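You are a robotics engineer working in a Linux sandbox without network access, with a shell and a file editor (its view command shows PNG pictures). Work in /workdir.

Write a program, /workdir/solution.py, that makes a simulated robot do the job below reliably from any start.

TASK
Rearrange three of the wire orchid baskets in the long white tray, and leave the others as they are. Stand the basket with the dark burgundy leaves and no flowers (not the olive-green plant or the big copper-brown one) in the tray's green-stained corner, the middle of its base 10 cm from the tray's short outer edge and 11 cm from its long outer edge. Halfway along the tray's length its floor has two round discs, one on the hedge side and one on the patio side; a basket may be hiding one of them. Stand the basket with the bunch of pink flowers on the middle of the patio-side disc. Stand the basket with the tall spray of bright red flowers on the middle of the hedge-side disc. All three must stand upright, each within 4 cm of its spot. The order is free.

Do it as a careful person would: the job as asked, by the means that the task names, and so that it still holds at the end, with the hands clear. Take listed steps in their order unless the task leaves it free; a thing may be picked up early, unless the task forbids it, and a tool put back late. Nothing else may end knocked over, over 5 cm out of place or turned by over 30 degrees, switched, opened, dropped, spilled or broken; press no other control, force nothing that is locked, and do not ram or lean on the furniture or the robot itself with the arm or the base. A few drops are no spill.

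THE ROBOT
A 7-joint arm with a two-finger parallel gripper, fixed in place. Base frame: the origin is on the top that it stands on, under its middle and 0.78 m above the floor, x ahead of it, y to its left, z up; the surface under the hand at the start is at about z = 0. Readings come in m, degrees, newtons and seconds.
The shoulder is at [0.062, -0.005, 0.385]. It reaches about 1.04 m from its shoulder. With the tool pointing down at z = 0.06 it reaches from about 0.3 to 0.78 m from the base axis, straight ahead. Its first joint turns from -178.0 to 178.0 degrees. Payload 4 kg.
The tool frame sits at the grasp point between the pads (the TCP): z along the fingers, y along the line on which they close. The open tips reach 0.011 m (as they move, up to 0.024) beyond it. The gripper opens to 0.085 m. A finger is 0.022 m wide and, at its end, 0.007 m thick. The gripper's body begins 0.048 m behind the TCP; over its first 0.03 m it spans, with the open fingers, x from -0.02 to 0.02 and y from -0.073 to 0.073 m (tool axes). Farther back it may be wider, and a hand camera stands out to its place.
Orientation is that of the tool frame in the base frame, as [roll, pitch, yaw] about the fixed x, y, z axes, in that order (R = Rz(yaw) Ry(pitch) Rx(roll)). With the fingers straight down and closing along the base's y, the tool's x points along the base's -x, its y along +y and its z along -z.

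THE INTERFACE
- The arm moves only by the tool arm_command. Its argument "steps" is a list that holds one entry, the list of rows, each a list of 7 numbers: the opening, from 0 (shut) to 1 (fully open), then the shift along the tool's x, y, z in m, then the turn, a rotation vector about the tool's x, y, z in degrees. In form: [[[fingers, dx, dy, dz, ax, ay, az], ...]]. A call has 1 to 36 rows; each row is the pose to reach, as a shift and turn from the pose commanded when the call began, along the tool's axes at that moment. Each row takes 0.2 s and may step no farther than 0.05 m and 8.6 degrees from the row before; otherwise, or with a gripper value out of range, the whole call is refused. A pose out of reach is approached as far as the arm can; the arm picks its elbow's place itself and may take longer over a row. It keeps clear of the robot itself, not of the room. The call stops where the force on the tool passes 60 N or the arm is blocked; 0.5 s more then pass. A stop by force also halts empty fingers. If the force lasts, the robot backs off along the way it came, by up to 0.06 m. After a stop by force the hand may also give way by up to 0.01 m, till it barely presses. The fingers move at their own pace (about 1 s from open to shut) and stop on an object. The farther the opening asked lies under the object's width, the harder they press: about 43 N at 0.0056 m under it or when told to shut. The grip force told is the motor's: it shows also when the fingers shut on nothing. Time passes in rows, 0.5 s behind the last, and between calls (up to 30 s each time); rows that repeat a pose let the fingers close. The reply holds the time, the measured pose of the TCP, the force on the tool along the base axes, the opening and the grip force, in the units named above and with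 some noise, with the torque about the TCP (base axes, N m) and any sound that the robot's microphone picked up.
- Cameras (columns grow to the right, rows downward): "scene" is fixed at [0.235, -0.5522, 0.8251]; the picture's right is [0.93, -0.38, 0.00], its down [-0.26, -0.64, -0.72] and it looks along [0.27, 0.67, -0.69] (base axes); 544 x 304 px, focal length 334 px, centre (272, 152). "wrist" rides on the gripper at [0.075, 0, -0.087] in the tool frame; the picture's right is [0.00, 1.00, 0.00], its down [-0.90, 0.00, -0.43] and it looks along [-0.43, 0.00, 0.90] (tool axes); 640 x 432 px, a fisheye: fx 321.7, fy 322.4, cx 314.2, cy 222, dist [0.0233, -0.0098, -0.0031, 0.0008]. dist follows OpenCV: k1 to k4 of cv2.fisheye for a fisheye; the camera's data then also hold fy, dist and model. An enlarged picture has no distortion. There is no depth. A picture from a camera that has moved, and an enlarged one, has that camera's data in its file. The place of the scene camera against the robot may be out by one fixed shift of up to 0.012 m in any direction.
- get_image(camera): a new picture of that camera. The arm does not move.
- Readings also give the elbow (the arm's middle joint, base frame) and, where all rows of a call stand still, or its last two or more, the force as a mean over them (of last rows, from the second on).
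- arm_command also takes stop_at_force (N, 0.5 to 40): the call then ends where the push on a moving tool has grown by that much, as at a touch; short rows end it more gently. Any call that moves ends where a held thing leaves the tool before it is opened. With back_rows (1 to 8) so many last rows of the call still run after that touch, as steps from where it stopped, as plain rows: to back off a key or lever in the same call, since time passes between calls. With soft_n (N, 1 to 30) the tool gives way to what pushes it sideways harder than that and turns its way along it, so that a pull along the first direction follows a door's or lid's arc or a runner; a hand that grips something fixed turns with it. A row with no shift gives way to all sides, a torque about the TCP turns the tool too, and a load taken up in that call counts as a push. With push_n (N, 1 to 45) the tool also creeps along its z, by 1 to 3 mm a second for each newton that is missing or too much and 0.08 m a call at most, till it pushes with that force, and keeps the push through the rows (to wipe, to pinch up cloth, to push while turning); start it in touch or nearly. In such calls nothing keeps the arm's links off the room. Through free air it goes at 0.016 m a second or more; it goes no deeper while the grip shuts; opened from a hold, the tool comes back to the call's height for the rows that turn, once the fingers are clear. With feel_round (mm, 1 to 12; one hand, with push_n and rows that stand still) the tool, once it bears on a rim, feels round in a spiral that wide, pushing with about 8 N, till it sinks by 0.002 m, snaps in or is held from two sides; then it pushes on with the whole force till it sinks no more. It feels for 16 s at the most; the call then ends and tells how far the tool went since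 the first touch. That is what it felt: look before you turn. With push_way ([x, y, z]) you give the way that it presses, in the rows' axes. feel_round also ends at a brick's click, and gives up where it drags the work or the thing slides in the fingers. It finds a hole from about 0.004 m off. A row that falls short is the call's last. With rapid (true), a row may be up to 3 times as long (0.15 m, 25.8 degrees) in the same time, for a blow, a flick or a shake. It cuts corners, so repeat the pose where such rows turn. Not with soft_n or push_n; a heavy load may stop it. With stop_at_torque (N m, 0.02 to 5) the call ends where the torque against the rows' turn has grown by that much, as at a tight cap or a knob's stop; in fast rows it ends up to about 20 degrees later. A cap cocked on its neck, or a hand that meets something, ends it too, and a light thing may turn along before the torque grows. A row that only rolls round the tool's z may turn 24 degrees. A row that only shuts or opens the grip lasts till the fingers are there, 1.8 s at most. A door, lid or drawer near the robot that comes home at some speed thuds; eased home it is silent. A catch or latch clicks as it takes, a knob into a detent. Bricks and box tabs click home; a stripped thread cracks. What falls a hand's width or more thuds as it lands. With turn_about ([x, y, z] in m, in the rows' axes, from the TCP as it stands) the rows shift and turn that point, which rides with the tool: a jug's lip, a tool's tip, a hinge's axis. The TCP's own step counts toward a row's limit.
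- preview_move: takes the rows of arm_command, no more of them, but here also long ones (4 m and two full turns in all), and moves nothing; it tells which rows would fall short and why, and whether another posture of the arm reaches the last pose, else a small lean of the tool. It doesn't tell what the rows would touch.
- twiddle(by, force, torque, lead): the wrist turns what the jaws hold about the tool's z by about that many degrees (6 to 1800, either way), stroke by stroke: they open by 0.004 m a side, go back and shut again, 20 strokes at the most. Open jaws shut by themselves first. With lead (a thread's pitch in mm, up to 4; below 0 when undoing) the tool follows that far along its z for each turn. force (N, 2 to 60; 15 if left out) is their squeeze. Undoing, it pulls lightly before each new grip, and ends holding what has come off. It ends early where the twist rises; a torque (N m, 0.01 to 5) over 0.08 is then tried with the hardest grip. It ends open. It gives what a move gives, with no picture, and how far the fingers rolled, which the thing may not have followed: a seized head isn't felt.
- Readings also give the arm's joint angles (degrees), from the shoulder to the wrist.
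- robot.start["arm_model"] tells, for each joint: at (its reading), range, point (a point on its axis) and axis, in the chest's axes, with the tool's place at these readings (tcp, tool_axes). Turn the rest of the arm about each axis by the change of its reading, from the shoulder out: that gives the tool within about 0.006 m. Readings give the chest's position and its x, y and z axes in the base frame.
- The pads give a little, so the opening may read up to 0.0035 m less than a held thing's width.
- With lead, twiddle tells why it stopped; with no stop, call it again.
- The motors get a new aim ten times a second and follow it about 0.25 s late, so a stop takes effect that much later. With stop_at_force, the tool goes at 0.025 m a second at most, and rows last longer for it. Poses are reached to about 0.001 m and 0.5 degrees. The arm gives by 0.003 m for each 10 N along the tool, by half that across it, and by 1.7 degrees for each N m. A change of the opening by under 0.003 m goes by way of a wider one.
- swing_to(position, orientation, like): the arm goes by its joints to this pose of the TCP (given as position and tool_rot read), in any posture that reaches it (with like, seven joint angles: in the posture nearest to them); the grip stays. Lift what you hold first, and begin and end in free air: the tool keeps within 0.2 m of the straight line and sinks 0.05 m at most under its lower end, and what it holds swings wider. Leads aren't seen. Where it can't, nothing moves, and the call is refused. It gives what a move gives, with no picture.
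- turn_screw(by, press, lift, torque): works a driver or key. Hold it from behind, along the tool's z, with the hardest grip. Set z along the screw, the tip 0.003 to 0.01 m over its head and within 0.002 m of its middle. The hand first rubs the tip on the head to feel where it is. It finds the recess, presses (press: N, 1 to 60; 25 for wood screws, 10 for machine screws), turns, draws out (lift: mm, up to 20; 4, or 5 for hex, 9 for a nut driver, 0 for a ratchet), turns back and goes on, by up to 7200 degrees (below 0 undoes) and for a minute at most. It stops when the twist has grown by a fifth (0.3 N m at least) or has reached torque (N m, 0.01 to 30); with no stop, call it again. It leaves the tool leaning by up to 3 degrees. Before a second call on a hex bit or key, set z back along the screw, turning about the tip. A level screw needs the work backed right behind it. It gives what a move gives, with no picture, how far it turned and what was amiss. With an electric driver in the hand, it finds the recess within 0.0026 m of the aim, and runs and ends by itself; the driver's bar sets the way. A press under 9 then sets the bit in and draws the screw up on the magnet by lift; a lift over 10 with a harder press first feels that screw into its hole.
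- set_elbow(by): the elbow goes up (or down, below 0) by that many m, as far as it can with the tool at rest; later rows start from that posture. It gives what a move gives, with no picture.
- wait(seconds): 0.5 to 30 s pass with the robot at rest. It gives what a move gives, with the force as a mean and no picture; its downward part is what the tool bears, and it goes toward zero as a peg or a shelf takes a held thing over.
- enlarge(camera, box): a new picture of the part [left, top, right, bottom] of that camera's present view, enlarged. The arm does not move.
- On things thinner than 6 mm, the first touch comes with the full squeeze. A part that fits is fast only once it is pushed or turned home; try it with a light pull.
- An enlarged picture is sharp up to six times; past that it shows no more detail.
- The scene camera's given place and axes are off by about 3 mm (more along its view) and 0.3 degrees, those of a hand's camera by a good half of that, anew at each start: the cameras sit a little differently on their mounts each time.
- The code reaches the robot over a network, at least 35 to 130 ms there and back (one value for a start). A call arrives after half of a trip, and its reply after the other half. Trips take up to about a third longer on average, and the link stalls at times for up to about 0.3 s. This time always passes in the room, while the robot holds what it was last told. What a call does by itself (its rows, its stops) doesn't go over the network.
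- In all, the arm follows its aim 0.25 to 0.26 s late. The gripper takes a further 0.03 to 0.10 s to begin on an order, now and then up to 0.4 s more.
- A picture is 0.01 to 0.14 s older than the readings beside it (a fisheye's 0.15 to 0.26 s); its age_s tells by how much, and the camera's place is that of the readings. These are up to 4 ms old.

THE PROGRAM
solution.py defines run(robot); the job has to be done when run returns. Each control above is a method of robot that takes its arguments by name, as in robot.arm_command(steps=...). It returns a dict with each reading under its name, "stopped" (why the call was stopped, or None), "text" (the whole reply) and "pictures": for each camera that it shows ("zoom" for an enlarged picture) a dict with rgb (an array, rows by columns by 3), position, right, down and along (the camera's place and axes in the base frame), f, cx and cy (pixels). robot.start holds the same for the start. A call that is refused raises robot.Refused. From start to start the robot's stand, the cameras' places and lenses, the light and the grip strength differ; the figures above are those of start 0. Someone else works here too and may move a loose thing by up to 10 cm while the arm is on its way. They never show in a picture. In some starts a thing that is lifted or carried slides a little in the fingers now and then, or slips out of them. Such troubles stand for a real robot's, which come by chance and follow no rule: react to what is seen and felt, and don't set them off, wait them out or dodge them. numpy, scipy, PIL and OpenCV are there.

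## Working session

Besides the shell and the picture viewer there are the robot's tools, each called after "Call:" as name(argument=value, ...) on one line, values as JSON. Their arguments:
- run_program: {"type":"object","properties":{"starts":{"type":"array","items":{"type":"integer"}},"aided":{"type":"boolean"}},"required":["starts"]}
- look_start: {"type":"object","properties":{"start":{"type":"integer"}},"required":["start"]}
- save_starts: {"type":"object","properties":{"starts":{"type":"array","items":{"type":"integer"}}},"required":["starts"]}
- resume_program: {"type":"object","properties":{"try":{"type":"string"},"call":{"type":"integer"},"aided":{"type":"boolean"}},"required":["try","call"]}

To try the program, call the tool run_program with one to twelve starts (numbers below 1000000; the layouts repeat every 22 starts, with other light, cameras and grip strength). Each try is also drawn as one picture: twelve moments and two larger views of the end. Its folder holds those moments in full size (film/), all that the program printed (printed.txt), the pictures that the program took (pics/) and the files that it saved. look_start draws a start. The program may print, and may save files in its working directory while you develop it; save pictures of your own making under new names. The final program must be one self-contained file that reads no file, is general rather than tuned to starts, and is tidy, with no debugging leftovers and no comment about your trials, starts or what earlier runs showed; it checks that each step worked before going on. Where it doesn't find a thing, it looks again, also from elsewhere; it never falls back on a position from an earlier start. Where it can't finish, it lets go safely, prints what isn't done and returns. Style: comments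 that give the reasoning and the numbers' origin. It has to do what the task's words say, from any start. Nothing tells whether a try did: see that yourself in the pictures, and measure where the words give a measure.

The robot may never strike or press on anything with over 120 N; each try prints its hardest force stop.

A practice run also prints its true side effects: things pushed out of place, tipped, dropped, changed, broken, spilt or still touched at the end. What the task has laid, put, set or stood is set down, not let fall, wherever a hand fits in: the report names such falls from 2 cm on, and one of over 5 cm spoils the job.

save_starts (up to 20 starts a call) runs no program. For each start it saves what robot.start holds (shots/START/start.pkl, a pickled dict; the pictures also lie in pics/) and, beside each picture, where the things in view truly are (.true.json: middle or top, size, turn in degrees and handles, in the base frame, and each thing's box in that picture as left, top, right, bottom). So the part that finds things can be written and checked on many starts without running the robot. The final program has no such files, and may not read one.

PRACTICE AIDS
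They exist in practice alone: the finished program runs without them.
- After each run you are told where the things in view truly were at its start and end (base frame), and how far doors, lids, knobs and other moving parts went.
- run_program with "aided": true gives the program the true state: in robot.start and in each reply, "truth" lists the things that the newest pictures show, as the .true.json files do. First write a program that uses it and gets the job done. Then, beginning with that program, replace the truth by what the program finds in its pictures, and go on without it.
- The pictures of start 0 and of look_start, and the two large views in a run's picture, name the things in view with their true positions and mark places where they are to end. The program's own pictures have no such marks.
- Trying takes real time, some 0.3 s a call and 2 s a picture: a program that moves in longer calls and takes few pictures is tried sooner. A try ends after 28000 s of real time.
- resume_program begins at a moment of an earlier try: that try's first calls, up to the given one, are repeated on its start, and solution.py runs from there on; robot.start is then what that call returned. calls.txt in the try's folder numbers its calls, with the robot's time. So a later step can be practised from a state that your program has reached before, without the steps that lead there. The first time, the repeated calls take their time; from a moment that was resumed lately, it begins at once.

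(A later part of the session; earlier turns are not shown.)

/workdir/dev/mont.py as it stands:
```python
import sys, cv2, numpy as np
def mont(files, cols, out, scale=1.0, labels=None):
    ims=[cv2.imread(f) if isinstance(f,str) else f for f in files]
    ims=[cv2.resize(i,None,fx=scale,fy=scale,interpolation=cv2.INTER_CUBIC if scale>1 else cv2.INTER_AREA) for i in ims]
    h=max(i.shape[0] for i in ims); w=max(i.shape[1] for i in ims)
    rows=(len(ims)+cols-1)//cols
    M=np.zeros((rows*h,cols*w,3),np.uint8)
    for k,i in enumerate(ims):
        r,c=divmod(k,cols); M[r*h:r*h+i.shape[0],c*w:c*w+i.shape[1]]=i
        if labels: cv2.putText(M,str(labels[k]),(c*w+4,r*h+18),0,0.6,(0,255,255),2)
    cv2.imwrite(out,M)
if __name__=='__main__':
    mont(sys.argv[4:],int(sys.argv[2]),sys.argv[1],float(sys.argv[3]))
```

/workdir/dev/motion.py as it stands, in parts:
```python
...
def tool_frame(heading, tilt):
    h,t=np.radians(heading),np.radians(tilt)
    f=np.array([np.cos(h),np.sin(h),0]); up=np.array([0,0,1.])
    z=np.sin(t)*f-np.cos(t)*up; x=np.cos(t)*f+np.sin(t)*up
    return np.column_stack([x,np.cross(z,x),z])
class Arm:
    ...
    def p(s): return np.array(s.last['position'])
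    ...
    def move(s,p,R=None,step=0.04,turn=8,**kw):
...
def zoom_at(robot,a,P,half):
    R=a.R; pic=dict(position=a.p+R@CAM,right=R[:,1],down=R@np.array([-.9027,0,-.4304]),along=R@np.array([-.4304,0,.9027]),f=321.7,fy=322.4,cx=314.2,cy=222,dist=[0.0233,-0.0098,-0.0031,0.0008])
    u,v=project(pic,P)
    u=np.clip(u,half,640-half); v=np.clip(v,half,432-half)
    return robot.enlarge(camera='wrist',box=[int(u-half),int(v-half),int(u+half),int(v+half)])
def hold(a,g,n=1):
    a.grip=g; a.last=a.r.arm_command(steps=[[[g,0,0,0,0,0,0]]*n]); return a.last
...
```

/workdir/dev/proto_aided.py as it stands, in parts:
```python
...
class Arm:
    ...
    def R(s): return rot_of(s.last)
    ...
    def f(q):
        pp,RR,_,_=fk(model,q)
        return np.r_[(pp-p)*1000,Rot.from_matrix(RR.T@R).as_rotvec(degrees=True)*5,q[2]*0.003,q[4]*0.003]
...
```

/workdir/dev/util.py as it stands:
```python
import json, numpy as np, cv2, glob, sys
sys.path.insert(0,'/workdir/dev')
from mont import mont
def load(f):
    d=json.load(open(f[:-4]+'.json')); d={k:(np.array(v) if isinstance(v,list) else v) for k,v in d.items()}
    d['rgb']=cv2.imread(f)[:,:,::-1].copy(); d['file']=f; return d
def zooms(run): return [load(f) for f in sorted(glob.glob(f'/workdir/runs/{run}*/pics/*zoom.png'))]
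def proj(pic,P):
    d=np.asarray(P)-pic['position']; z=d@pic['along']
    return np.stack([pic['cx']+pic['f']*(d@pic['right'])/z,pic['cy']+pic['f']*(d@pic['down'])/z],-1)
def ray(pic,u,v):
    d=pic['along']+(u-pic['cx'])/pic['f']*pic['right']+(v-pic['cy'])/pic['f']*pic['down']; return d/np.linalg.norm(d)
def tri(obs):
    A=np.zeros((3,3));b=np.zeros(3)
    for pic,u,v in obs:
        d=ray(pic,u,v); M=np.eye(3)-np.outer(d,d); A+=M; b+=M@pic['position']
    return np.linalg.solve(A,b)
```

View /workdir/dev/a.png

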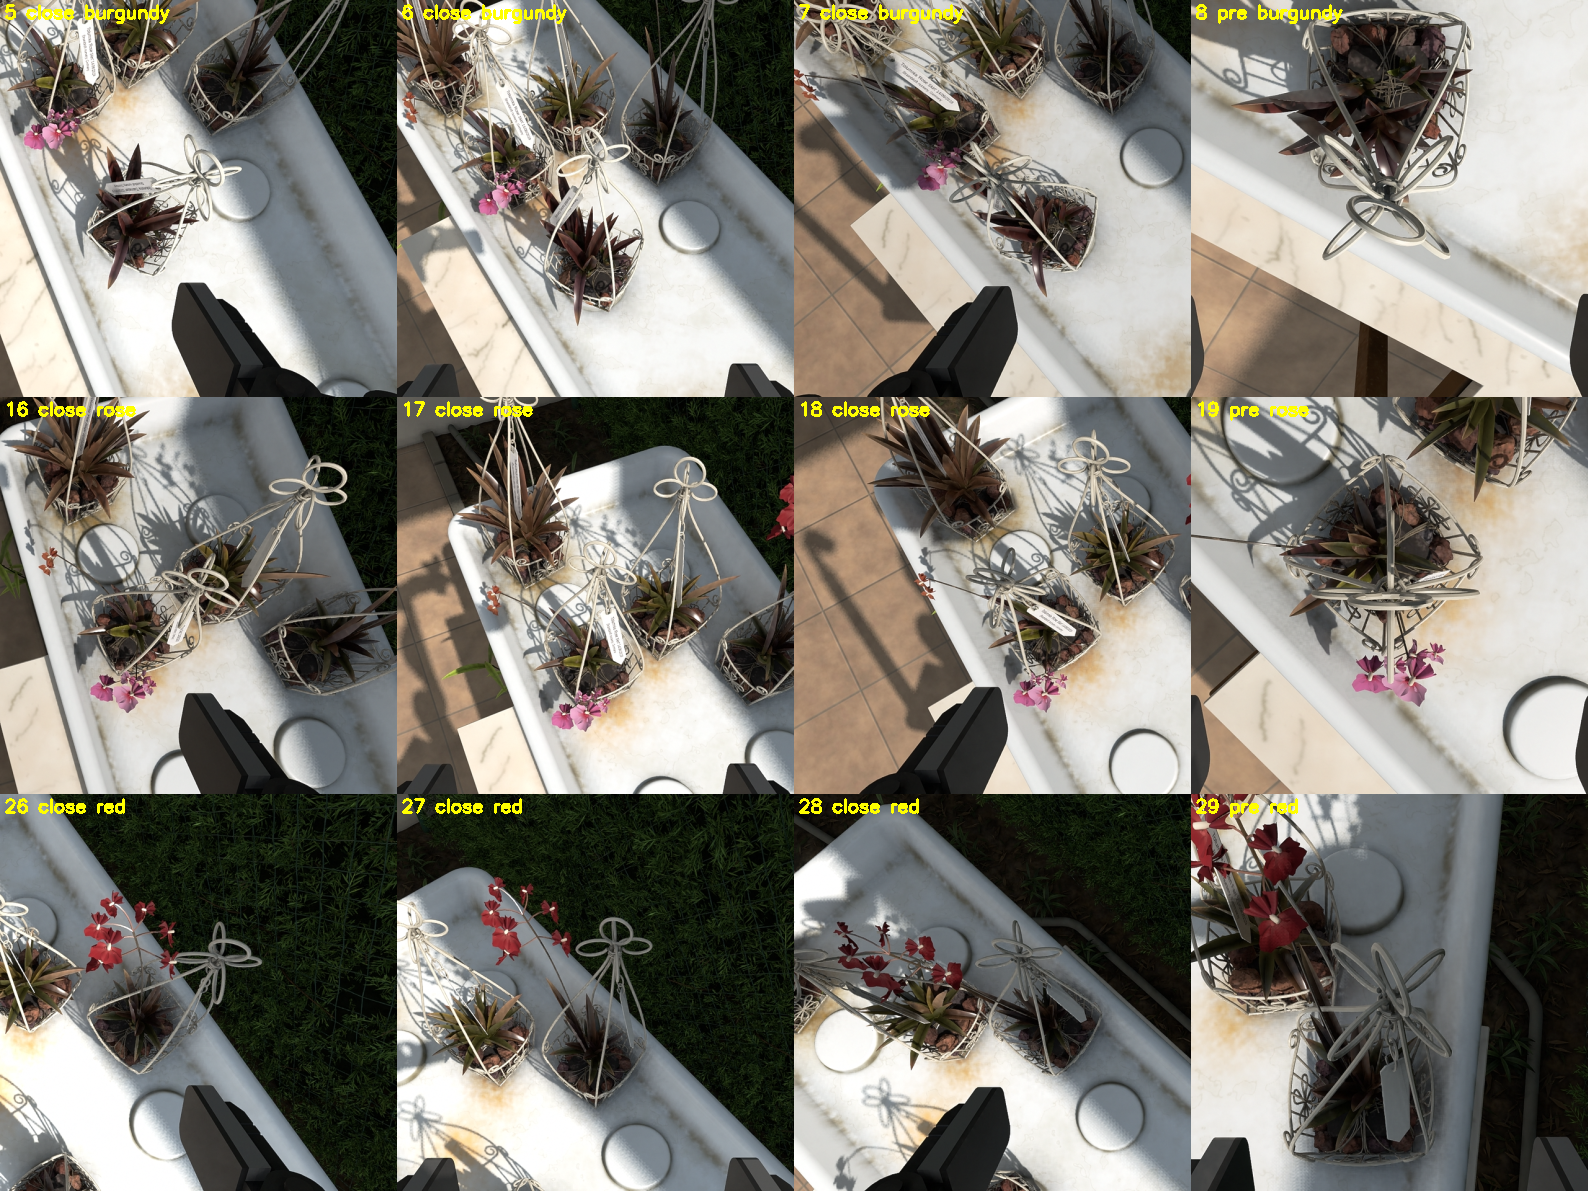

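```bash
mkdir -p /workdir/dev/v && cd /workdir/dev && cat > vis.py <<'E'
import numpy as np, cv2
KNOT_H=0.224; RIM_DROP=0.16; FLOOR=0.005; DISC_TOP=0.014
UP=np.array([0,0,1.])
def unit(h):
    h=np.radians(h); return np.stack([np.cos(h),np.sin(h),0*h],-1)
def grid(*axes): return np.stack(np.meshgrid(*axes,indexing='ij'),-1).reshape(-1,len(axes))
class View:
    def __init__(s,pic):
        s.rgb=np.asarray(pic['rgb'],np.float32); s.pos=np.array(pic['position'],np.float32)
        s.axes=np.array([pic['right'],pic['down'],pic['along']],np.float32)
        s.f,s.cx,s.cy=pic['f'],pic['cx'],pic['cy']
        s.log=np.log(s.rgb.mean(2)+25); s._lines={}
    def pixels(s,P):
        q=(np.asarray(P,np.float32)-s.pos)@s.axes.T
        z=np.maximum(q[...,2],1e-3)
        return s.cx+s.f*q[...,0]/z, s.cy+s.f*q[...,1]/z
    def sample(s,img,u,v):
        h,w=img.shape[:2]
        ok=(u>=0)&(u<w-1)&(v>=0)&(v<h-1)
        i=np.where(ok,(v+.5).astype(np.int32)*w+(u+.5).astype(np.int32),0)
        out=img.reshape(h*w,*img.shape[2:])[i]; out[~ok]=0
        return out,ok
    def lines(s,px,floor=0.02):
        key=round(2*np.log2(max(px,0.7)))
        if key not in s._lines:
            sig=2**(key/2)
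            g=cv2.GaussianBlur(s.log,(0,0),max(0.7,sig*0.4))
            gy,gx=np.gradient(g); k=max(0.7,sig*0.4)
            b=lambda a:cv2.GaussianBlur(a,(0,0),sig)
            xx,yy,xy=b(gx*gx),b(gy*gy),b(gx*gy)
            s._lines[key]=(((yy-xx)-2j*xy)/(xx+yy+(floor/k)**2)).astype(np.complex64)
        return s._lines[key]
    def along(s,A,B,blur):
        """how well segments A-B lie along lines in picture"""
        ua,va=s.pixels(A); ub,vb=s.pixels(B)
        px=s.f*blur/np.linalg.norm(A.reshape(-1,3)[::17].mean(0)-s.pos)
        c,ok=s.sample(s.lines(px),(ua+ub)/2,(va+vb)/2)
        du,dv=ub-ua,vb-va
        return (c.real*(du*du-dv*dv)+c.imag*2*du*dv)/(du*du+dv*dv+1e-6)
HANGER=np.array([(0.004,-0.008),(0.009,-0.02),(0.020,-0.04),(0.031,-0.06),(0.042,-0.08),(0.051,-0.10),(0.058,-0.12),(0.0615,-0.14),(0.063,-0.16)])
def wires():
    t=np.radians(np.arange(-150,151,25))
    petal=np.c_[0.0175+0.0135*np.cos(t),0.004+0.0082*np.sin(t)]
    z=np.linspace(-0.012,-0.16,16); hanger=np.c_[np.interp(-z,-HANGER[:,1],HANGER[:,0]),z]
    A,B=[],[]
    for curve in (petal,hanger):
        for h in (45,135,225,315):
            P=curve[:,:1]*unit(h)+curve[:,1:]*UP; A.append(P[:-1]); B.append(P[1:])
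    a=np.arange(0,361,15); R=unit(a)*(0.0575-0.0055*np.cos(np.radians(4*a)))[:,None]-0.16*UP
    A.append(R[:-1]); B.append(R[1:])
    return np.vstack(A).astype(np.float32),np.vstack(B).astype(np.float32)
WA,WB=wires(); DEPTH=-(WA[:,2]+WB[:,2])/2
PETAL=np.arange(len(WA))<48
def place(q,P,petal):
    """q: x,y,z,yaw,shear x,y,lean x,y,tip"""
    q=np.asarray(q,np.float32)[:,None,:]
    k=np.where(petal,q[...,8]/0.031,1); c,s=np.cos(np.radians(q[...,3]))*k,np.sin(np.radians(q[...,3]))*k
    x,y,z=c*P[:,0]-s*P[:,1],s*P[:,0]+c*P[:,1],P[:,2]
    d=np.clip(-z/0.16,0,1)
    x,y=x+q[...,4]*d,y+q[...,5]*d
    return np.stack([q[...,0]+x+q[...,6]*z,q[...,1]+y+q[...,7]*z,q[...,2]+z-q[...,6]*x-q[...,7]*y],-1)
def score(views,q,part,blur):
    out=[]
    for i in range(0,len(q),2000):
        A,B=place(q[i:i+2000],WA[part],PETAL[part]),place(q[i:i+2000],WB[part],PETAL[part])
        out.append(np.mean([v.along(A,B,blur).mean(1) for v in views],0))
    return np.concatenate(out)
def climb(f,q,sig,rounds=8,n=200):
    rng=np.random.default_rng(0); q=np.array(q,float); sig=np.array(sig,float)
    for k in range(rounds):
        Q=q+rng.standard_normal((n,len(q)))*sig; Q[0]=q
        s=f(Q); e=Q[np.argsort(-s)[:n//10]]
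        q=e.mean(0); sig=0.5*sig+0.5*e.std(0)
    return q,f(q[None])[0]
TOP=DEPTH<0.035; ALL=DEPTH<1
def fit_basket(views,c,span=0.05):
    r=np.arange(-span,span+1e-6,0.004)
    G=grid(c[0]+r,c[1]+r,[0.228,0.237],np.arange(0,90,10))
    Q=np.c_[G,np.zeros((len(G),4)),np.full(len(G),0.03)]
    Q[:,4:6]=np.clip(np.array(c[:2])-Q[:,:2],-.04,.04)*0.5
    s=score(views,Q,TOP,0.002)
    res=[]
    for k in range(4):
        q=Q[np.argmax(s)]; s[np.linalg.norm(Q[:,:2]-q[:2],axis=1)<0.009]=-1
        q,_=climb(lambda Q:score(views,Q,TOP,0.0014),q,[.002,.002,.003,4,.01,.01,0,0,0],rounds=5)
        r=np.arange(-0.05,0.051,0.004); G=grid(r,r); Q2=np.tile(q,(len(G),1)); Q2[:,4:6]=G
        q=Q2[np.argmax(score(views,Q2,~PETAL,0.002))]
        res.append(climb(lambda Q:score(views,Q,ALL,0.0012),q,[.001,.001,.001,2,.002,.002,0,0,.001],rounds=6))
    res.sort(key=lambda r:-r[1])
    return res
E
cat > t_fit.py <<'E'
import json,time,sys,glob
from util import *
from vis import *
NAMES={'burgundy':'burgundy orchid basket','rose':'rose skirt basket','red':'red velvet basket'}
rng=np.random.default_rng(1)
for run in sorted(glob.glob('/workdir/runs/01[12]_*')):
    run=run.split('/')[-1]
    L=json.load(open(f'/workdir/runs/{run}/log.json')); Z=zooms(run) if 0 else None
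    files=sorted(glob.glob(f'/workdir/runs/{run}/pics/*zoom.png'))
    i=0
    while i<len(L):
        if L[i]['tag'].startswith('close'):
            key=L[i]['tag'].split()[1]; T=L[i+2]['T'][NAMES[key]]
            V=[View(load(f)) for f in files[i:i+3]]
            t=time.time(); res=fit_basket(V,np.array(T['centre'][:2])+rng.normal(0,0.008,2)); q,s=res[0]
            alt=max([r[1] for r in res if np.linalg.norm(r[0][:3]-q[:3])>0.006] or [0])
            print(run,key[:4],'dK',((q[:3]-T['handles'][0])*1000).round(1),'dyaw %.1f'%((q[3]-T['yaw']+45)%90-45),'dB',((q[:2]+q[4:6]-T['centre'][:2])*1000).round(1),'tip %.1f s %.2f alt %.2f tilt %d %.1fs'%(q[8]*1000,s,alt,T['tilt'],time.time()-t))
            i+=3
        else: i+=1
E
python3 t_fit.py
```

```text
011_start2 burg dK [ 1.1  2.1 -0.6] dyaw 0.6 dB [2.  0.9] tip 30.9 s 0.46 alt 0.21 tilt 0 1.1s
011_start2 rose dK [-0.9  1.3  0.7] dyaw -0.3 dB [1.1 2.5] tip 29.3 s 0.52 alt 0.19 tilt 0 1.1s
011_start2 red dK [0.3 0.8 0. ] dyaw 0.0 dB [1.  3.9] tip 30.8 s 0.60 alt 0.28 tilt 0 1.1s
011_start3 burg dK [-1.7 -0.1  4.2] dyaw 1.2 dB [-0.9  0.3] tip 32.3 s 0.53 alt 0.26 tilt 0 1.0s
011_start3 rose dK [-1.5 -1.5  3.2] dyaw -0.4 dB [-0.6 -1.2] tip 29.2 s 0.53 alt 0.20 tilt 0 1.1s
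011_start3 red dK [-0.7 -1.6  1.1] dyaw 0.1 dB [-0.9  1. ] tip 30.5 s 0.58 alt 0.24 tilt 0 1.0s
011_start4 burg dK [-0.3  0.1 -0.4] dyaw 0.6 dB [1.4 0.6] tip 31.7 s 0.54 alt 0.28 tilt 0 1.0s
011_start4 rose dK [ 0.6  0.7 -0.7] dyaw -0.4 dB [2.9 2.7] tip 29.2 s 0.52 alt 0.20 tilt 0 1.0s
011_start4 red dK [ 1.2  0.2 -0.9] dyaw 0.1 dB [2. 3.] tip 30.8 s 0.60 alt 0.25 tilt 0 1.1s
011_start5 burg dK [ 2.7  2.3 -0.2] dyaw 1.0 dB [3.1 2.9] tip 31.1 s 0.54 alt 0.27 tilt 0 1.1s
011_start5 rose dK [1.  1.1 1.3] dyaw -0.4 dB [2.8 3. ] tip 29.9 s 0.52 alt 0.20 tilt 0 1.1s
011_start5 red dK [2.3 1.3 1. ] dyaw 0.6 dB [3.8 4.5] tip 30.4 s 0.61 alt 0.24 tilt 0 1.1s
011_start6 burg dK [-1.7 -0.7  3. ] dyaw 1.6 dB [ 0.1 -0.3] tip 31.9 s 0.54 alt 0.21 tilt 0 0.8s
011_start6 rose dK [-0.7 -2.9  3.2] dyaw -0.5 dB [ 1.4 -2.4] tip 29.0 s 0.53 alt 0.20 tilt 0 1.0s
011_start6 red dK [-0.6 -2.3  3.6] dyaw 0.6 dB [1.4 0.3] tip 30.5 s 0.54 alt 0.29 tilt 0 0.8s
011_start7 burg dK [ 2.6 -0.5 -5.6] dyaw 1.4 dB [ 3.8 -1.9] tip 30.1 s 0.46 alt 0.40 tilt 0 0.9s
011_start7 rose dK [ 1.7  0.4 -2.4] dyaw -0.1 dB [2.7 2.5] tip 29.8 s 0.52 alt 0.21 tilt 0 0.8s
011_start7 red dK [ 0.7 -0.7 -1.5] dyaw -0.2 dB [1.6 1.2] tip 30.5 s 0.61 alt 0.25 tilt 0 0.8s
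012_start10 burg dK [1.  0.6 2.6] dyaw 0.8 dB [2.4 0.4] tip 31.6 s 0.55 alt 0.51 tilt 0 1.0s
012_start10 rose dK [-0.1 -0.4  4. ] dyaw -0.2 dB [0.9 0.7] tip 29.3 s 0.52 alt 0.20 tilt 0 1.0s
012_start10 rose dK [ 1.1 -0.3  0.6] dyaw 0.6 dB [0.9 0.8] tip 30.4 s 0.50 alt 0.27 tilt 0 0.8s
012_start10 rose dK [ 0.6 -0.5  3.7] dyaw -0.7 dB [-7.5 -4.5] tip 29.6 s 0.50 alt 0.21 tilt 9 0.8s
012_start10 red dK [ 0.1 -0.3  3.5] dyaw 0.2 dB [0.5 0.9] tip 31.1 s 0.61 alt 0.26 tilt 0 1.0s
012_start11 burg dK [0.4 0.3 0.2] dyaw 0.7 dB [1.2 0.9] tip 31.1 s 0.51 alt 0.23 tilt 0 0.8s
012_start11 rose dK [-0.2 -1.4  0.8] dyaw -0.7 dB [ 1.9 -0.8] tip 29.8 s 0.52 alt 0.18 tilt 0 0.9s
012_start11 red dK [ 0.1 -1.2  0.9] dyaw -0.2 dB [2.1 1.7] tip 31.2 s 0.60 alt 0.24 tilt 0 0.9s
012_start12 burg dK [-3.  -0.7  1.5] dyaw 1.2 dB [-4.6 -1. ] tip 31.9 s 0.49 alt 0.21 tilt 0 0.8s
012_start12 rose dK [-3.5 -3.4  2.5] dyaw -0.7 dB [-3. -0.] tip 28.7 s 0.49 alt 0.20 tilt 0 1.0s
012_start12 red dK [-2.1 -1.6  2. ] dyaw 0.1 dB [-1.3  1.7] tip 30.7 s 0.57 alt 0.24 tilt 0 1.0s
012_start13 burg dK [ 0.7 -0.2  1.5] dyaw 0.1 dB [ 4.3 -0.7] tip 31.1 s 0.56 alt 0.53 tilt 0 0.9s
012_start13 rose dK [-0.3  0.2  1.3] dyaw -0.2 dB [1.5 1.3] tip 29.5 s 0.53 alt 0.19 tilt 0 0.9s
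012_start13 red dK [ 2.3 -0.2 -0.7] dyaw 0.2 dB [4.7 1.9] tip 29.5 s 0.57 alt 0.25 tilt 0 1.1s
012_start8 burg dK [0.8 0.9 3.2] dyaw 1.1 dB [2.3 1. ] tip 31.6 s 0.55 alt 0.22 tilt 0 1.1s
012_start8 rose dK [-0.2 -0.1  3.6] dyaw -0.5 dB [2.5 0.6] tip 29.4 s 0.52 alt 0.21 tilt 0 1.1s
012_start8 red dK [ 0.  -0.   3.1] dyaw 0.2 dB [2.7 2.2] tip 30.8 s 0.59 alt 0.29 tilt 0 1.1s
012_start9 burg dK [-0.1 -0.1  2.7] dyaw 0.9 dB [ 0.7 -0.3] tip 31.7 s 0.51 alt 0.47 tilt 0 1.1s
012_start9 rose dK [-0.4 -1.5  1.6] dyaw -0.6 dB [ 1.6 -0.5] tip 29.3 s 0.52 alt 0.19 tilt 0 1.1s
012_start9 red dK [-1.  -1.5  3.1] dyaw 0.1 dB [-0.4  1.2] tip 30.1 s 0.56 alt 0.24 tilt 0 1.1s
```

```bash
cd /workdir/dev && cat > t_rect.py <<'E'
from util import *
from vis import *
import json
run='011_start4'; L=json.load(open(f'/workdir/runs/{run}/log.json')); Z=zooms(run)
c=np.array(L[1]['T']['plant tray']['centre']); 
out=[]
for z,idx in ((0.056,[1,4]),(0.014,[2,3])):
  for i in idx:
    V=View(Z[i]); u,v=np.meshgrid(np.arange(-.56,.56,.001),np.arange(.26,-.26,-.001))
    P=c*[1,1,0]+u[...,None]*unit(45.)+v[...,None]*unit(135.)+UP*z
    x,y=V.pixels(P); im=cv2.remap(Z[i]['rgb'],x,y,cv2.INTER_LINEAR)[:,:,::-1].copy()
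    if z>0.05: cv2.rectangle(im,(60,60),(1060,460),(0,0,255),1)
    else:
        for a,b in ((-0.018,0.078),(-0.020,-0.086),(-0.323,0.080),(-0.33,-0.084),(0.307,0.082),(0.309,-0.08)): cv2.circle(im,(int(560+a*1000),int(260-b*1000)),43,(0,0,255),1)
    out.append(im)
mont(out,2,'/workdir/dev/a.png',0.8)
E
python3 t_rect.py
```

```text
(no output)
```

View /workdir/dev/a.png

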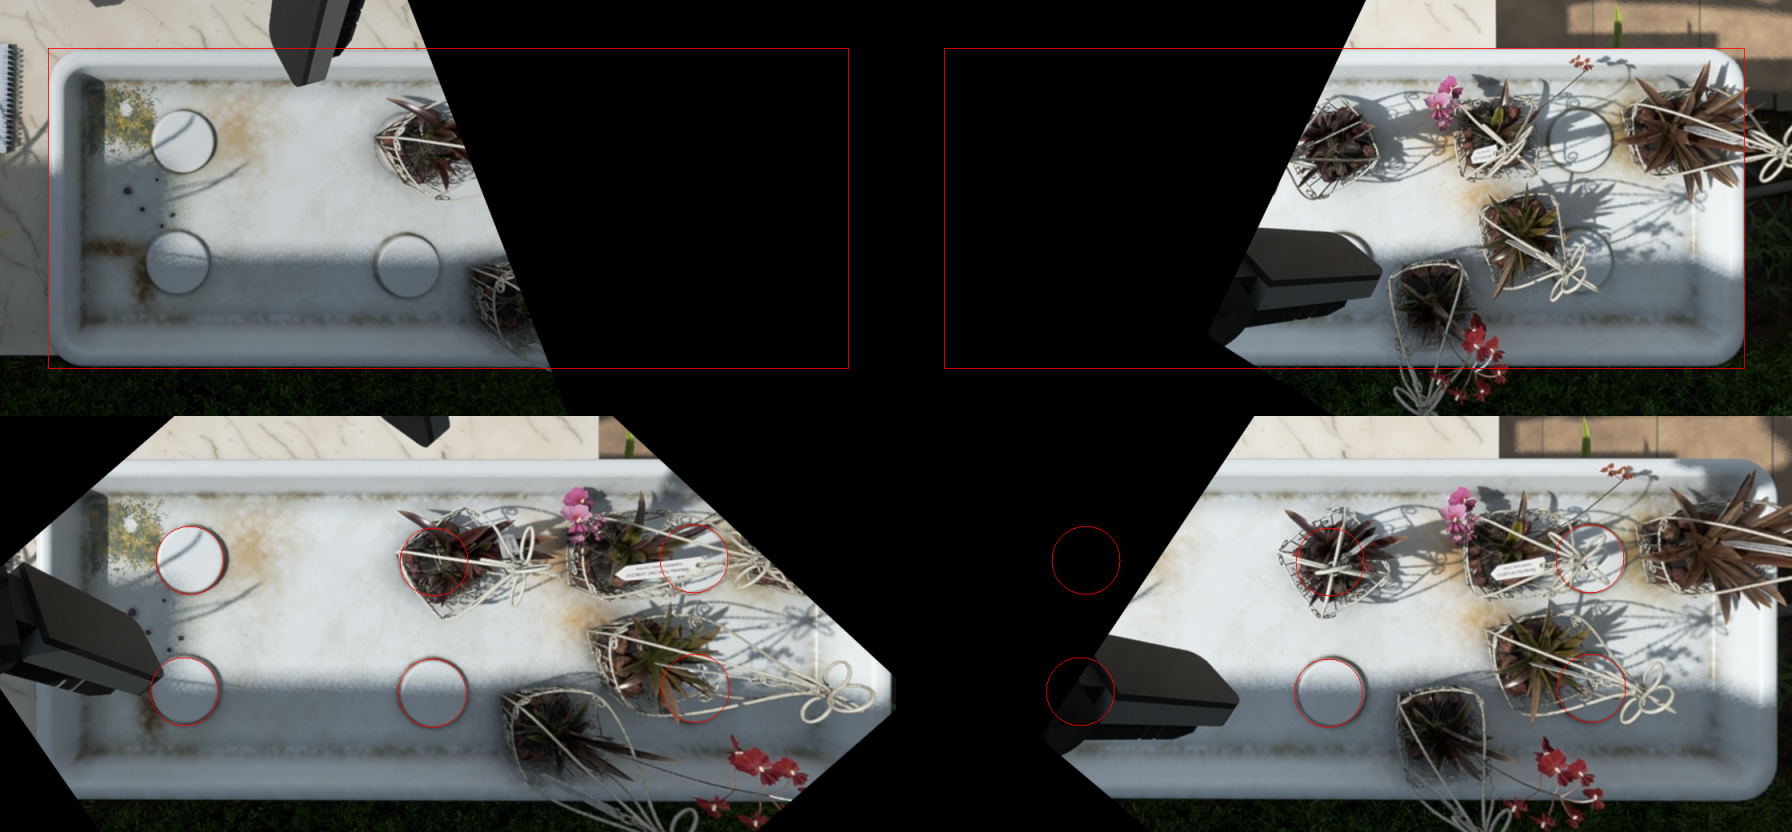

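```bash
cd /workdir; cat dev/motion.py > solution.py; cat >> solution.py <<'E'
def unit(h): return np.array([np.cos(np.radians(h)),np.sin(np.radians(h)),0])
def reach(p,R): return np.linalg.norm(p-R[:,2]*0.31-[0.06,0,0.385])
def run(robot):
    a=Arm(robot)
    def tr(name,tag):
        r=zoom_at(robot,a,a.p-[0,0,0.04],150); T={t['name']:t for t in r['truth']}; t=T[name]
        k=a.R.T@(np.array(t['handles'][0])+[0,0,0.004]-a.p)
        print('  ',tag,'w',a.last['width'],'F',a.last['ft_force'],'tilt',t['tilt'],'yaw',t['yaw'],'foot',t['foot_top_z'][0],'bow in tool',(k*1000).round(0),'c',t['centre'][:2],(a.last['stopped'] or '')[:30]); return t
    for name,dyaw,op,opts in (('rose skirt basket',135,1.0,[(0,.004),(0,.008),(0,.012)]),('red velvet basket',180,0.8,[(.003,.003),(.005,.007),(.005,.011)])):
        a.grip=op
        if dyaw==180: a.move(a.p*[1,1,0]+[0,0,0.38]); a.move([0.75,0.06,0.39],tool_frame(20,35))
        t=tr(name,'look')
        for dx,dz in opts:
            K=np.array(t['handles'][0]); hd=t['yaw']+dyaw
            C=K+[0,0,0.004]-(unit(hd)*0.022 if dyaw==180 else 0)
            for tilt in range(10,80,5):
                R=tool_frame(hd,tilt); G=C+R@[-dx,0,dz]
                if reach(G,R)<0.705 and reach(G-R[:,2]*0.09,R)<0.71: break
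            print(name,dx,dz,'tilt',tilt)
            if a.p[2]>0.35: a.move((G-R[:,2]*0.09)*[1,1,0]+[0,0,0.37],R)
            a.move(G-R[:,2]*0.06,R); a.move(G,R,step=0.01,stop_at_force=3); tr(name,'at')
            hold(a,0.0); tr(name,'shut')
            a.move(a.p+[0,0,0.025],R,step=0.01); hold(a,0,5); tr(name,'up')
            a.move(a.p-[0,0,0.04],None,step=0.003,stop_at_force=2.5); hold(a,op)
            a.move(a.p-a.R[:,2]*0.06,None,step=0.02); t=tr(name,'left')
E
grep -n enlarge runs/011_start6/calls.txt | sed -n 19,21p
```

```text
44:44 57.5 s enlarge
47:47 61.4 s enlarge
49:49 65.7 s enlarge
```

Call:
resume_program(try="011_start6", call=47, aided=true)

```text
start 6: the program ran to its end; ended at 152 s after 77 calls; force stops 0; side effects: none; picture: runs/014_start6/film.png
truly, at the start (base frame, m): burgundy orchid basket middle [0.668, 0.163, 0.143], turned -102.0 degrees; green tray corner top [0.385, -0.11, 0.005], turned -135.0 degrees; red velvet basket middle [0.896, 0.111, 0.134], turned -127.0 degrees; middle back tray disc top [0.783, 0.045, 0.014], turned -135.0 degrees; rose skirt basket middle [0.806, 0.314, 0.134], turned -132.0 degrees; middle front tray disc top [0.668, 0.163, 0.014], turned -135.0 degrees; dalmatian label middle [0.673, 0.193, 0.163], turned to -0.1 degrees (shut -35.0, open 50.0); burgundy orchid middle [0.65, 0.182, 0.103], turned -102.0 degrees; rose skirt label middle [0.8, 0.291, 0.15], turned to -0.0 degrees (shut -35.0, open 50.0); plant tray middle [0.736, 0.121, 0.028], turned -135.0 degrees
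truly, at the end (base frame, m): burgundy orchid basket middle [0.386, -0.11, 0.134], turned -135.0 degrees; red velvet basket middle [0.874, 0.083, 0.138], turned -136.0 degrees; middle back tray disc top [0.783, 0.045, 0.014], turned -135.0 degrees; rose skirt basket middle [0.806, 0.32, 0.134], turned -131.0 degrees; middle front tray disc top [0.668, 0.163, 0.014], turned -135.0 degrees; red velvet label middle [0.878, 0.055, 0.155], turned to -4.2 degrees (shut -35.0, open 50.0); red velvet orchid middle [0.878, 0.096, 0.151], turned -137.0 degrees; golden fan label middle [0.903, 0.252, 0.15], turned to -0.0 degrees (shut -35.0, open 50.0); plant tray middle [0.736, 0.121, 0.028], turned -135.0 degrees; rose skirt label middle [0.801, 0.298, 0.149], turned to -1.2 degrees (shut -35.0, open 50.0); lava stone middle [0.926, 0.211, 0.049], turned 82.0 degrees; lava stone middle [0.901, 0.224, 0.049], turned 155.0 degrees; lava stone middle [0.879, 0.241, 0.049], turned 2.0 degrees; golden fan basket middle [0.915, 0.251, 0.134], turned -121.0 degrees; lava stone middle [0.941, 0.236, 0.05], turned -59.0 degrees; lava stone middle [0.89, 0.265, 0.05], turned -127.0 degrees
truly, parts that move: dalmatian label turns from -35 (shut) to 50 (open) degrees: -0.1 at the start, -0.9 to -0.1 on the way, -0.9 at the end; rose skirt label turns from -35 (shut) to 50 (open) degrees: -0 at the start, -1.2 to -0 on the way, -1.2 at the end; long orchid leaf turns from -60 (shut) to 70 (open) degrees: -0 at the start, -0 to -0 on the way, -0 at the end; long orchid leaf turns from -60 (shut) to 70 (open) degrees: -0 at the start, -0 to -0 on the way, -0 at the end; long orchid leaf turns from -60 (shut) to 70 (open) degrees: -0 at the start, -0 to -0 on the way, -0 at the end;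 long orchid leaf turns from -60 (shut) to 70 (open) degrees: 0 at the start, 0 to 0 on the way, 0 at the end; long orchid leaf turns from -60 (shut) to 70 (open) degrees: 0 at the start, 0 to 0 on the way, 0 at the end; long orchid leaf turns from -60 (shut) to 70 (open) degrees: 0 at the start, 0 to 0 on the way, 0 at the end
-2. 54.] c [0.805, 0.315] 
rose skirt basket 0 0.008 tilt 25
   at w 0.085 F [0.2, -0.6, 0.0] tilt 0 yaw -131.0 foot 0.004 bow in tool [ 0.  1. -8.] c [0.805, 0.315] 
   shut w 0.0596 F [-0.2, -0.7, -0.2] tilt 0 yaw -132.0 foot 0.004 bow in tool [ 1. -1. -7.] c [0.806, 0.317] 
   up w 0.0596 F [-0.4, -0.1, -3.5] tilt 0 yaw -132.0 foot 0.028 bow in tool [ 1. -2. -7.] c [0.806, 0.318] 
   left w 0.085 F [0.4, -0.1, -0.9] tilt 0 yaw -132.0 foot 0.004 bow in tool [ 1. -3. 52.] c [0.806, 0.318] 
rose skirt basket 0 0.012 tilt 25
   at w 0.085 F [0.5, 0.3, 0.7] tilt 0 yaw -132.0 foot 0.004 bow in tool [  1.  -0. -12.] c [0.806, 0.318] 
   shut w 0.0589 F [0.7, -0.8, -0.1] tilt 0 yaw -132.0 foot 0.004 bow in tool [  2.  -1. -12.] c [0.806, 0.319] 
   up w 0.0589 F [-0.6, 0.7, -3.0] tilt 0 yaw -131.0 foot 0.028 bow in tool [  1.  -2. -11.] c [0.807, 0.32] 
   left w 0.0853 F [-0.3, 0.4, -0.4] tilt 0 yaw -131.0 foot 0.004 bow in tool [ 1. -2. 49.] c [0.806, 0.32] 
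   look w 0.0684 F [0.3, 0.4, 0.5] tilt 0 yaw -127.0 foot 0.004 bow in tool [ 38.  24. 222.] c [0.896, 0.111] 
red velvet basket 0.003 0.003 tilt 50
   at w 0.0684 F [-0.2, -0.9, -0.2] tilt 0 yaw -127.0 foot 0.004 bow in tool [19. -1. 12.] c [0.896, 0.111] 
   shut w 0.0458 F [-0.4, 0.6, 0.0] tilt 0 yaw -127.0 foot 0.004 bow in tool [19.  1. 13.] c [0.896, 0.111] 
   up w 0.0458 F [-0.3, 0.4, -4.4] tilt 6 yaw -127.0 foot 0.022 bow in tool [17.  1. 14.] c [0.891, 0.103] 
   left w 0.0677 F [0.0, 0.7, 0.5] tilt 0 yaw -131.0 foot 0.004 bow in tool [ 2. -1. 61.] c [0.885, 0.098] 
red velvet basket 0.005 0.007 tilt 40
   at w 0.0678 F [1.0, -0.1, -1.0] tilt 0 yaw -131.0 foot 0.004 bow in tool [22. -1.  8.] c [0.885, 0.098] 
   shut w 0.0456 F [0.0, -0.1, 0.4] tilt 0 yaw -131.0 foot 0.004 bow in tool [22.  1.  8.] c [0.885, 0.097] 
   up w 0.0456 F [-0.9, -0.1, -3.3] tilt 6 yaw -131.0 foot 0.021 bow in tool [20.  1. 10.] c [0.879, 0.088] 
   left w 0.0675 F [-0.4, -0.2, -0.2] tilt 0 yaw -133.0 foot 0.004 bow in tool [ 3. -2. 61.] c [0.873, 0.084] 
red velvet basket 0.005 0.011 tilt 35
   at w 0.0675 F [-0.3, -0.7, 0.2] tilt 0 yaw -133.0 foot 0.004 bow in tool [23.  1.  1.] c [0.873, 0.084] 
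   shut w 0.0457 F [0.3, -0.1, 2.5] tilt 0 yaw -133.0 foot 0.004 bow in tool [24.  1.  2.] c [0.873, 0.084] 
   up w 0.0457 F [-0.2, 0.2, -4.5] tilt 3 yaw -133.0 foot 0.023 bow in tool [22.  1.  3.] c [0.869, 0.08] 
   left w 0.0688 F [-0.3, -0.1, 0.1] tilt 7 yaw -136.0 foot 0.002 bow in tool [30.  1. 73.] c [0.874, 0.083]
```

Call:
resume_program(try="012_start9", call=47, aided=true)

```text
start 9: the program ran to its end; ended at 160 s after 77 calls; force stops 0; side effects: none; picture: runs/015_start9/film.png
truly, at the start (base frame, m): burgundy orchid basket middle [0.668, 0.163, 0.143], turned -102.0 degrees; green tray corner top [0.385, -0.11, 0.005], turned -135.0 degrees; red velvet basket middle [0.896, 0.111, 0.134], turned -127.0 degrees; middle back tray disc top [0.783, 0.045, 0.014], turned -135.0 degrees; rose skirt basket middle [0.806, 0.314, 0.134], turned -132.0 degrees; middle front tray disc top [0.668, 0.163, 0.014], turned -135.0 degrees; dalmatian label middle [0.673, 0.193, 0.163], turned to -0.1 degrees (shut -35.0, open 50.0); burgundy orchid middle [0.65, 0.182, 0.103], turned -102.0 degrees; rose skirt label middle [0.8, 0.291, 0.15], turned to -0.0 degrees (shut -35.0, open 50.0)
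truly, at the end (base frame, m): burgundy orchid basket middle [0.386, -0.111, 0.134], turned -135.0 degrees; green tray corner top [0.385, -0.11, 0.005], turned -135.0 degrees; red velvet basket middle [0.896, 0.111, 0.134], turned -128.0 degrees; middle back tray disc top [0.783, 0.045, 0.014], turned -135.0 degrees; rose skirt basket middle [0.809, 0.32, 0.134], turned -133.0 degrees; middle front tray disc top [0.668, 0.163, 0.014], turned -135.0 degrees; red velvet label middle [0.9, 0.078, 0.15], turned to -0.7 degrees (shut -35.0, open 50.0); red velvet orchid middle [0.896, 0.123, 0.149], turned -128.0 degrees; golden fan label middle [0.903, 0.252, 0.15], turned to -0.0 degrees (shut -35.0, open 50.0); lava stone middle [0.926, 0.211, 0.049], turned 82.0 degrees; lava stone middle [0.901, 0.224, 0.049], turned 155.0 degrees; rose skirt label middle [0.803, 0.298, 0.149], turned to -1.4 degrees (shut -35.0, open 50.0); plant tray middle [0.736, 0.121, 0.028], turned -135.0 degrees; lava stone middle [0.879, 0.241, 0.049], turned 2.0 degrees; lava stone middle [0.941, 0.236, 0.05], turned -59.0 degrees; golden fan basket middle [0.915, 0.251, 0.134], turned -121.0 degrees
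truly, parts that move: dalmatian label turns from -35 (shut) to 50 (open) degrees: -0.1 at the start, -1.3 to -0.1 on the way, -1.3 at the end; rose skirt label turns from -35 (shut) to 50 (open) degrees: -0 at the start, -1.4 to -0 on the way, -1.4 at the end; long orchid leaf turns from -60 (shut) to 70 (open) degrees: -0 at the start, -0 to -0 on the way, -0 at the end; red velvet label turns from -35 (shut) to 50 (open) degrees: -0.1 at the start, -0.7 to -0.1 on the way, -0.7 at the end; golden fan label turns from -35 (shut) to 50 (open) degrees: -0 at the start, -0 to -0 on the way, -0 at the end; long orchid leaf turns from -60 (shut) to 70 (open) degrees: -0 at the start, -0 to -0 on the way, -0 at the end; long orchid leaf turns from -60 (shut) to 70 (open) degrees: 0 at the start, 0 to 0 on the way, 0 at the end; long orchid leaf turns from -60 (shut) to 70 (open) degrees: -0 at the start, -0 to -0 on the way, -0 at the end
n tool [ 4. -1. 51.] c [0.808, 0.318] 
rose skirt basket 0 0.008 tilt 25
   at w 0.0856 F [-0.5, 0.9, -0.3] tilt 0 yaw -132.0 foot 0.004 bow in tool [ 1. -0. -8.] c [0.808, 0.318] 
   shut w 0.0592 F [0.0, -0.9, 1.1] tilt 0 yaw -132.0 foot 0.004 bow in tool [ 0. -2. -8.] c [0.808, 0.319] 
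   up w 0.0592 F [1.3, 0.4, -3.1] tilt 1 yaw -132.0 foot 0.029 bow in tool [-0. -1. -7.] c [0.808, 0.317] 
   left w 0.0849 F [0.2, 0.3, 0.3] tilt 0 yaw -132.0 foot 0.004 bow in tool [ 0. -1. 55.] c [0.808, 0.318] 
rose skirt basket 0 0.012 tilt 25
   at w 0.0849 F [0.7, 0.0, -0.3] tilt 0 yaw -132.0 foot 0.004 bow in tool [  1.  -0. -14.] c [0.808, 0.318] 
   shut w 0.0593 F [-0.5, 0.1, 0.2] tilt 0 yaw -132.0 foot 0.004 bow in tool [  0.  -2. -14.] c [0.808, 0.319] 
   up w 0.0593 F [0.5, -0.3, -3.2] tilt 1 yaw -132.0 foot 0.029 bow in tool [  0.  -2. -13.] c [0.809, 0.319] 
   left w 0.0855 F [-0.3, 0.7, 0.9] tilt 0 yaw -133.0 foot 0.004 bow in tool [ 2. -2. 48.] c [0.809, 0.32] 
   look w 0.0681 F [0.2, 1.3, -0.7] tilt 0 yaw -127.0 foot 0.004 bow in tool [ 44.  20. 224.] c [0.896, 0.111] 
red velvet basket 0.003 0.003 tilt 50
   at w 0.0681 F [0.1, 0.3, 0.0] tilt 0 yaw -127.0 foot 0.004 bow in tool [18.  2. 13.] c [0.896, 0.111] 
   shut w 0.0461 F [1.2, 0.0, 0.3] tilt 0 yaw -127.0 foot 0.004 bow in tool [17.  1. 14.] c [0.896, 0.111] 
   up w 0.0461 F [0.2, -0.1, -3.3] tilt 0 yaw -128.0 foot 0.029 bow in tool [17.  1. 14.] c [0.895, 0.111] 
   left w 0.0685 F [0.8, 0.5, 0.1] tilt 0 yaw -127.0 foot 0.004 bow in tool [17.  1. 73.] c [0.895, 0.111] 
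red velvet basket 0.005 0.007 tilt 55
   at w 0.0685 F [0.3, -0.3, 0.1] tilt 0 yaw -127.0 foot 0.004 bow in tool [20. -0. 11.] c [0.895, 0.111] 
   shut w 0.0454 F [-0.3, 0.5, 0.4] tilt 0 yaw -127.0 foot 0.004 bow in tool [20.  1. 11.] c [0.896, 0.111] 
   up w 0.0454 F [1.0, 0.0, -3.2] tilt 0 yaw -127.0 foot 0.03 bow in tool [20.  1. 11.] c [0.897, 0.111] 
   left w 0.0683 F [-1.0, 0.2, 0.9] tilt 0 yaw -127.0 foot 0.004 bow in tool [20.  0. 70.] c [0.896, 0.111] 
red velvet basket 0.005 0.011 tilt 55
   at w 0.0683 F [0.3, -0.3, -0.4] tilt 0 yaw -127.0 foot 0.004 bow in tool [16.  1.  9.] c [0.896, 0.111] 
   shut w 0.0455 F [0.8, -0.5, -0.1] tilt 0 yaw -127.0 foot 0.004 bow in tool [17.  1.  9.] c [0.895, 0.112] 
   up w 0.0455 F [0.2, 0.8, -4.1] tilt 1 yaw -127.0 foot 0.029 bow in tool [16.  1.  9.] c [0.896, 0.112] 
   left w 0.0684 F [0.6, 0.8, 0.0] tilt 0 yaw -128.0 foot 0.004 bow in tool [16.  2. 67.] c [0.896, 0.111]
```

```bash
cd /workdir/dev && cat > vis2.py <<'E'
from vis import *
TRAY_L,TRAY_W,RIM_Z=1.0,0.40,0.05
def hand_mask(view,width=0.085):
    h,w=view.log.shape
    tx,ty=np.meshgrid((np.arange(w)-view.cx)/view.f,(np.arange(h)-view.cy)/view.f)
    d=np.stack([-0.9*ty-0.43,tx,-0.43*ty+0.9]); m=np.zeros((h,w),bool)
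    for x in (0.014,0,-0.014):
        t=(x-0.075)/np.minimum(d[0],-1e-3); y,z=np.abs(t*d[1]),t*d[2]-0.087
        m|=(z<0.016+(0.085-width)*0.2)&(y<0.085)&((y>width/2-0.005)|(z<-0.03))&(y<width/2+0.02+0.7*(0.015-z))
    return m
class View2(View):
    def __init__(s,pic,width=0.085):
        super().__init__(pic); s.free=~hand_mask(s,width)
    def lines(s,px,floor=0.02):
        key=round(2*np.log2(max(px,0.7))); new=key not in s._lines
        c=super().lines(px,floor)
        if new: c*=s.free
        return c
    def sees(s,P):
        return s.sample(s.free,*s.pixels(P))[0]
def outline():
    A,B=[],[]
    for sgn in (-1,1):
        for u in np.linspace(-0.43,0.43,24): A.append([u-.01,sgn*TRAY_W/2,RIM_Z]); B.append([u+.01,sgn*TRAY_W/2,RIM_Z])
        for v in np.linspace(-0.14,0.14,14): A.append([sgn*TRAY_L/2,v-.01,RIM_Z]); B.append([sgn*TRAY_L/2,v+.01,RIM_Z])
    return np.array(A,np.float32),np.array(B,np.float32)
def put(q,P):
    q=np.asarray(q,np.float32)[:,None]; c,s=np.cos(np.radians(q[...,2])),np.sin(np.radians(q[...,2]))
    return np.stack([q[...,0]+c*P[:,0]-s*P[:,1],q[...,1]+s*P[:,0]+c*P[:,1],P[:,2]+0*c],-1)
def flat_score(views,Q,model,blur):
    return np.concatenate([np.mean([v.along(put(Q[i:i+2000],model[0]),put(Q[i:i+2000],model[1]),blur).mean(1) for v in views],0) for i in range(0,len(Q),2000)])
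def find_tray(views):
    M=outline()
    Q=grid(np.arange(0.3,1.0,0.016),np.arange(-0.5,0.5,0.016),np.arange(0,180,2.))
    s=flat_score(views,Q,M,0.009); res=[]
    for k in range(8):
        q=Q[np.argmax(s)]; s[(np.linalg.norm(Q[:,:2]-q[:2],axis=1)<0.04)&(abs(Q[:,2]-q[2])<7)]=-1
        q,_=climb(lambda Q:flat_score(views,Q,M,0.005),q,[.01,.01,1],5)
        res.append(climb(lambda Q:flat_score(views,Q,M,0.002),q,[.004,.004,.4],5))
    res.sort(key=lambda r:-r[1]); return res
E
cat > t_tray.py <<'E'
import json,time,sys,glob
from util import *
from vis2 import *
for run in sorted(glob.glob('/workdir/runs/01[12]_*')):
    run=run.split('/')[-1]
    L=json.load(open(f'/workdir/runs/{run}/log.json'))
    files=sorted(glob.glob(f'/workdir/runs/{run}/pics/*zoom.png'))
    c=np.array(L[4]['T']['plant tray']['centre'])
    V=[View2(load(f)) for f in files[:5]]
    t=time.time(); res=find_tray(V[:1]); q,s=res[0]
    e=lambda q:(np.array([(q[:2]-c[:2])@unit(45.)[:2]*1000,(q[:2]-c[:2])@unit(135.)[:2]*1000,q[2]-45])).round(1)
    M=outline(); q2,s2=climb(lambda Q:flat_score(V,Q,M,0.0015),q,[.008,.008,.5],8)
    print(run,e(q),'%.2f'%s,[(tuple(e(r[0]).round(0).astype(int).tolist()),round(float(r[1]),2)) for r in res[1:] if np.linalg.norm(r[0][:2]-q[:2])>0.01][:2],'fine',e(q2),'%.2f %.1fs'%(s2,time.time()-t))
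ims=[]
for v in V[:3]:
    im=v.rgb[:,:,::-1].astype(np.uint8).copy(); im[~v.free,1]=120; ims.append(im)
v=View2(load(files[22]),0.06); im=v.rgb[:,:,::-1].astype(np.uint8).copy(); im[~v.free,1]=120; ims.append(im)
mont(ims,4,'/workdir/dev/a.png',0.6)
E
python3 t_tray.py
```

```text
011_start2 [ 2.217e+02 -1.000e-01 -3.000e-01] 0.52 [((10, 1, 0), 0.49), ((-56, 1, 0), 0.4)] fine [218.4   3.    0.3] 0.28 3.0sTraceback (most recent call last):
  File "/workdir/dev/t_tray.py", line 8, in <module>
    c=np.array(L[4]['T']['plant tray']['centre'])
               ~~~~~~~~~^^^^^^^^^^^^^^
KeyError: 'plant tray'
```

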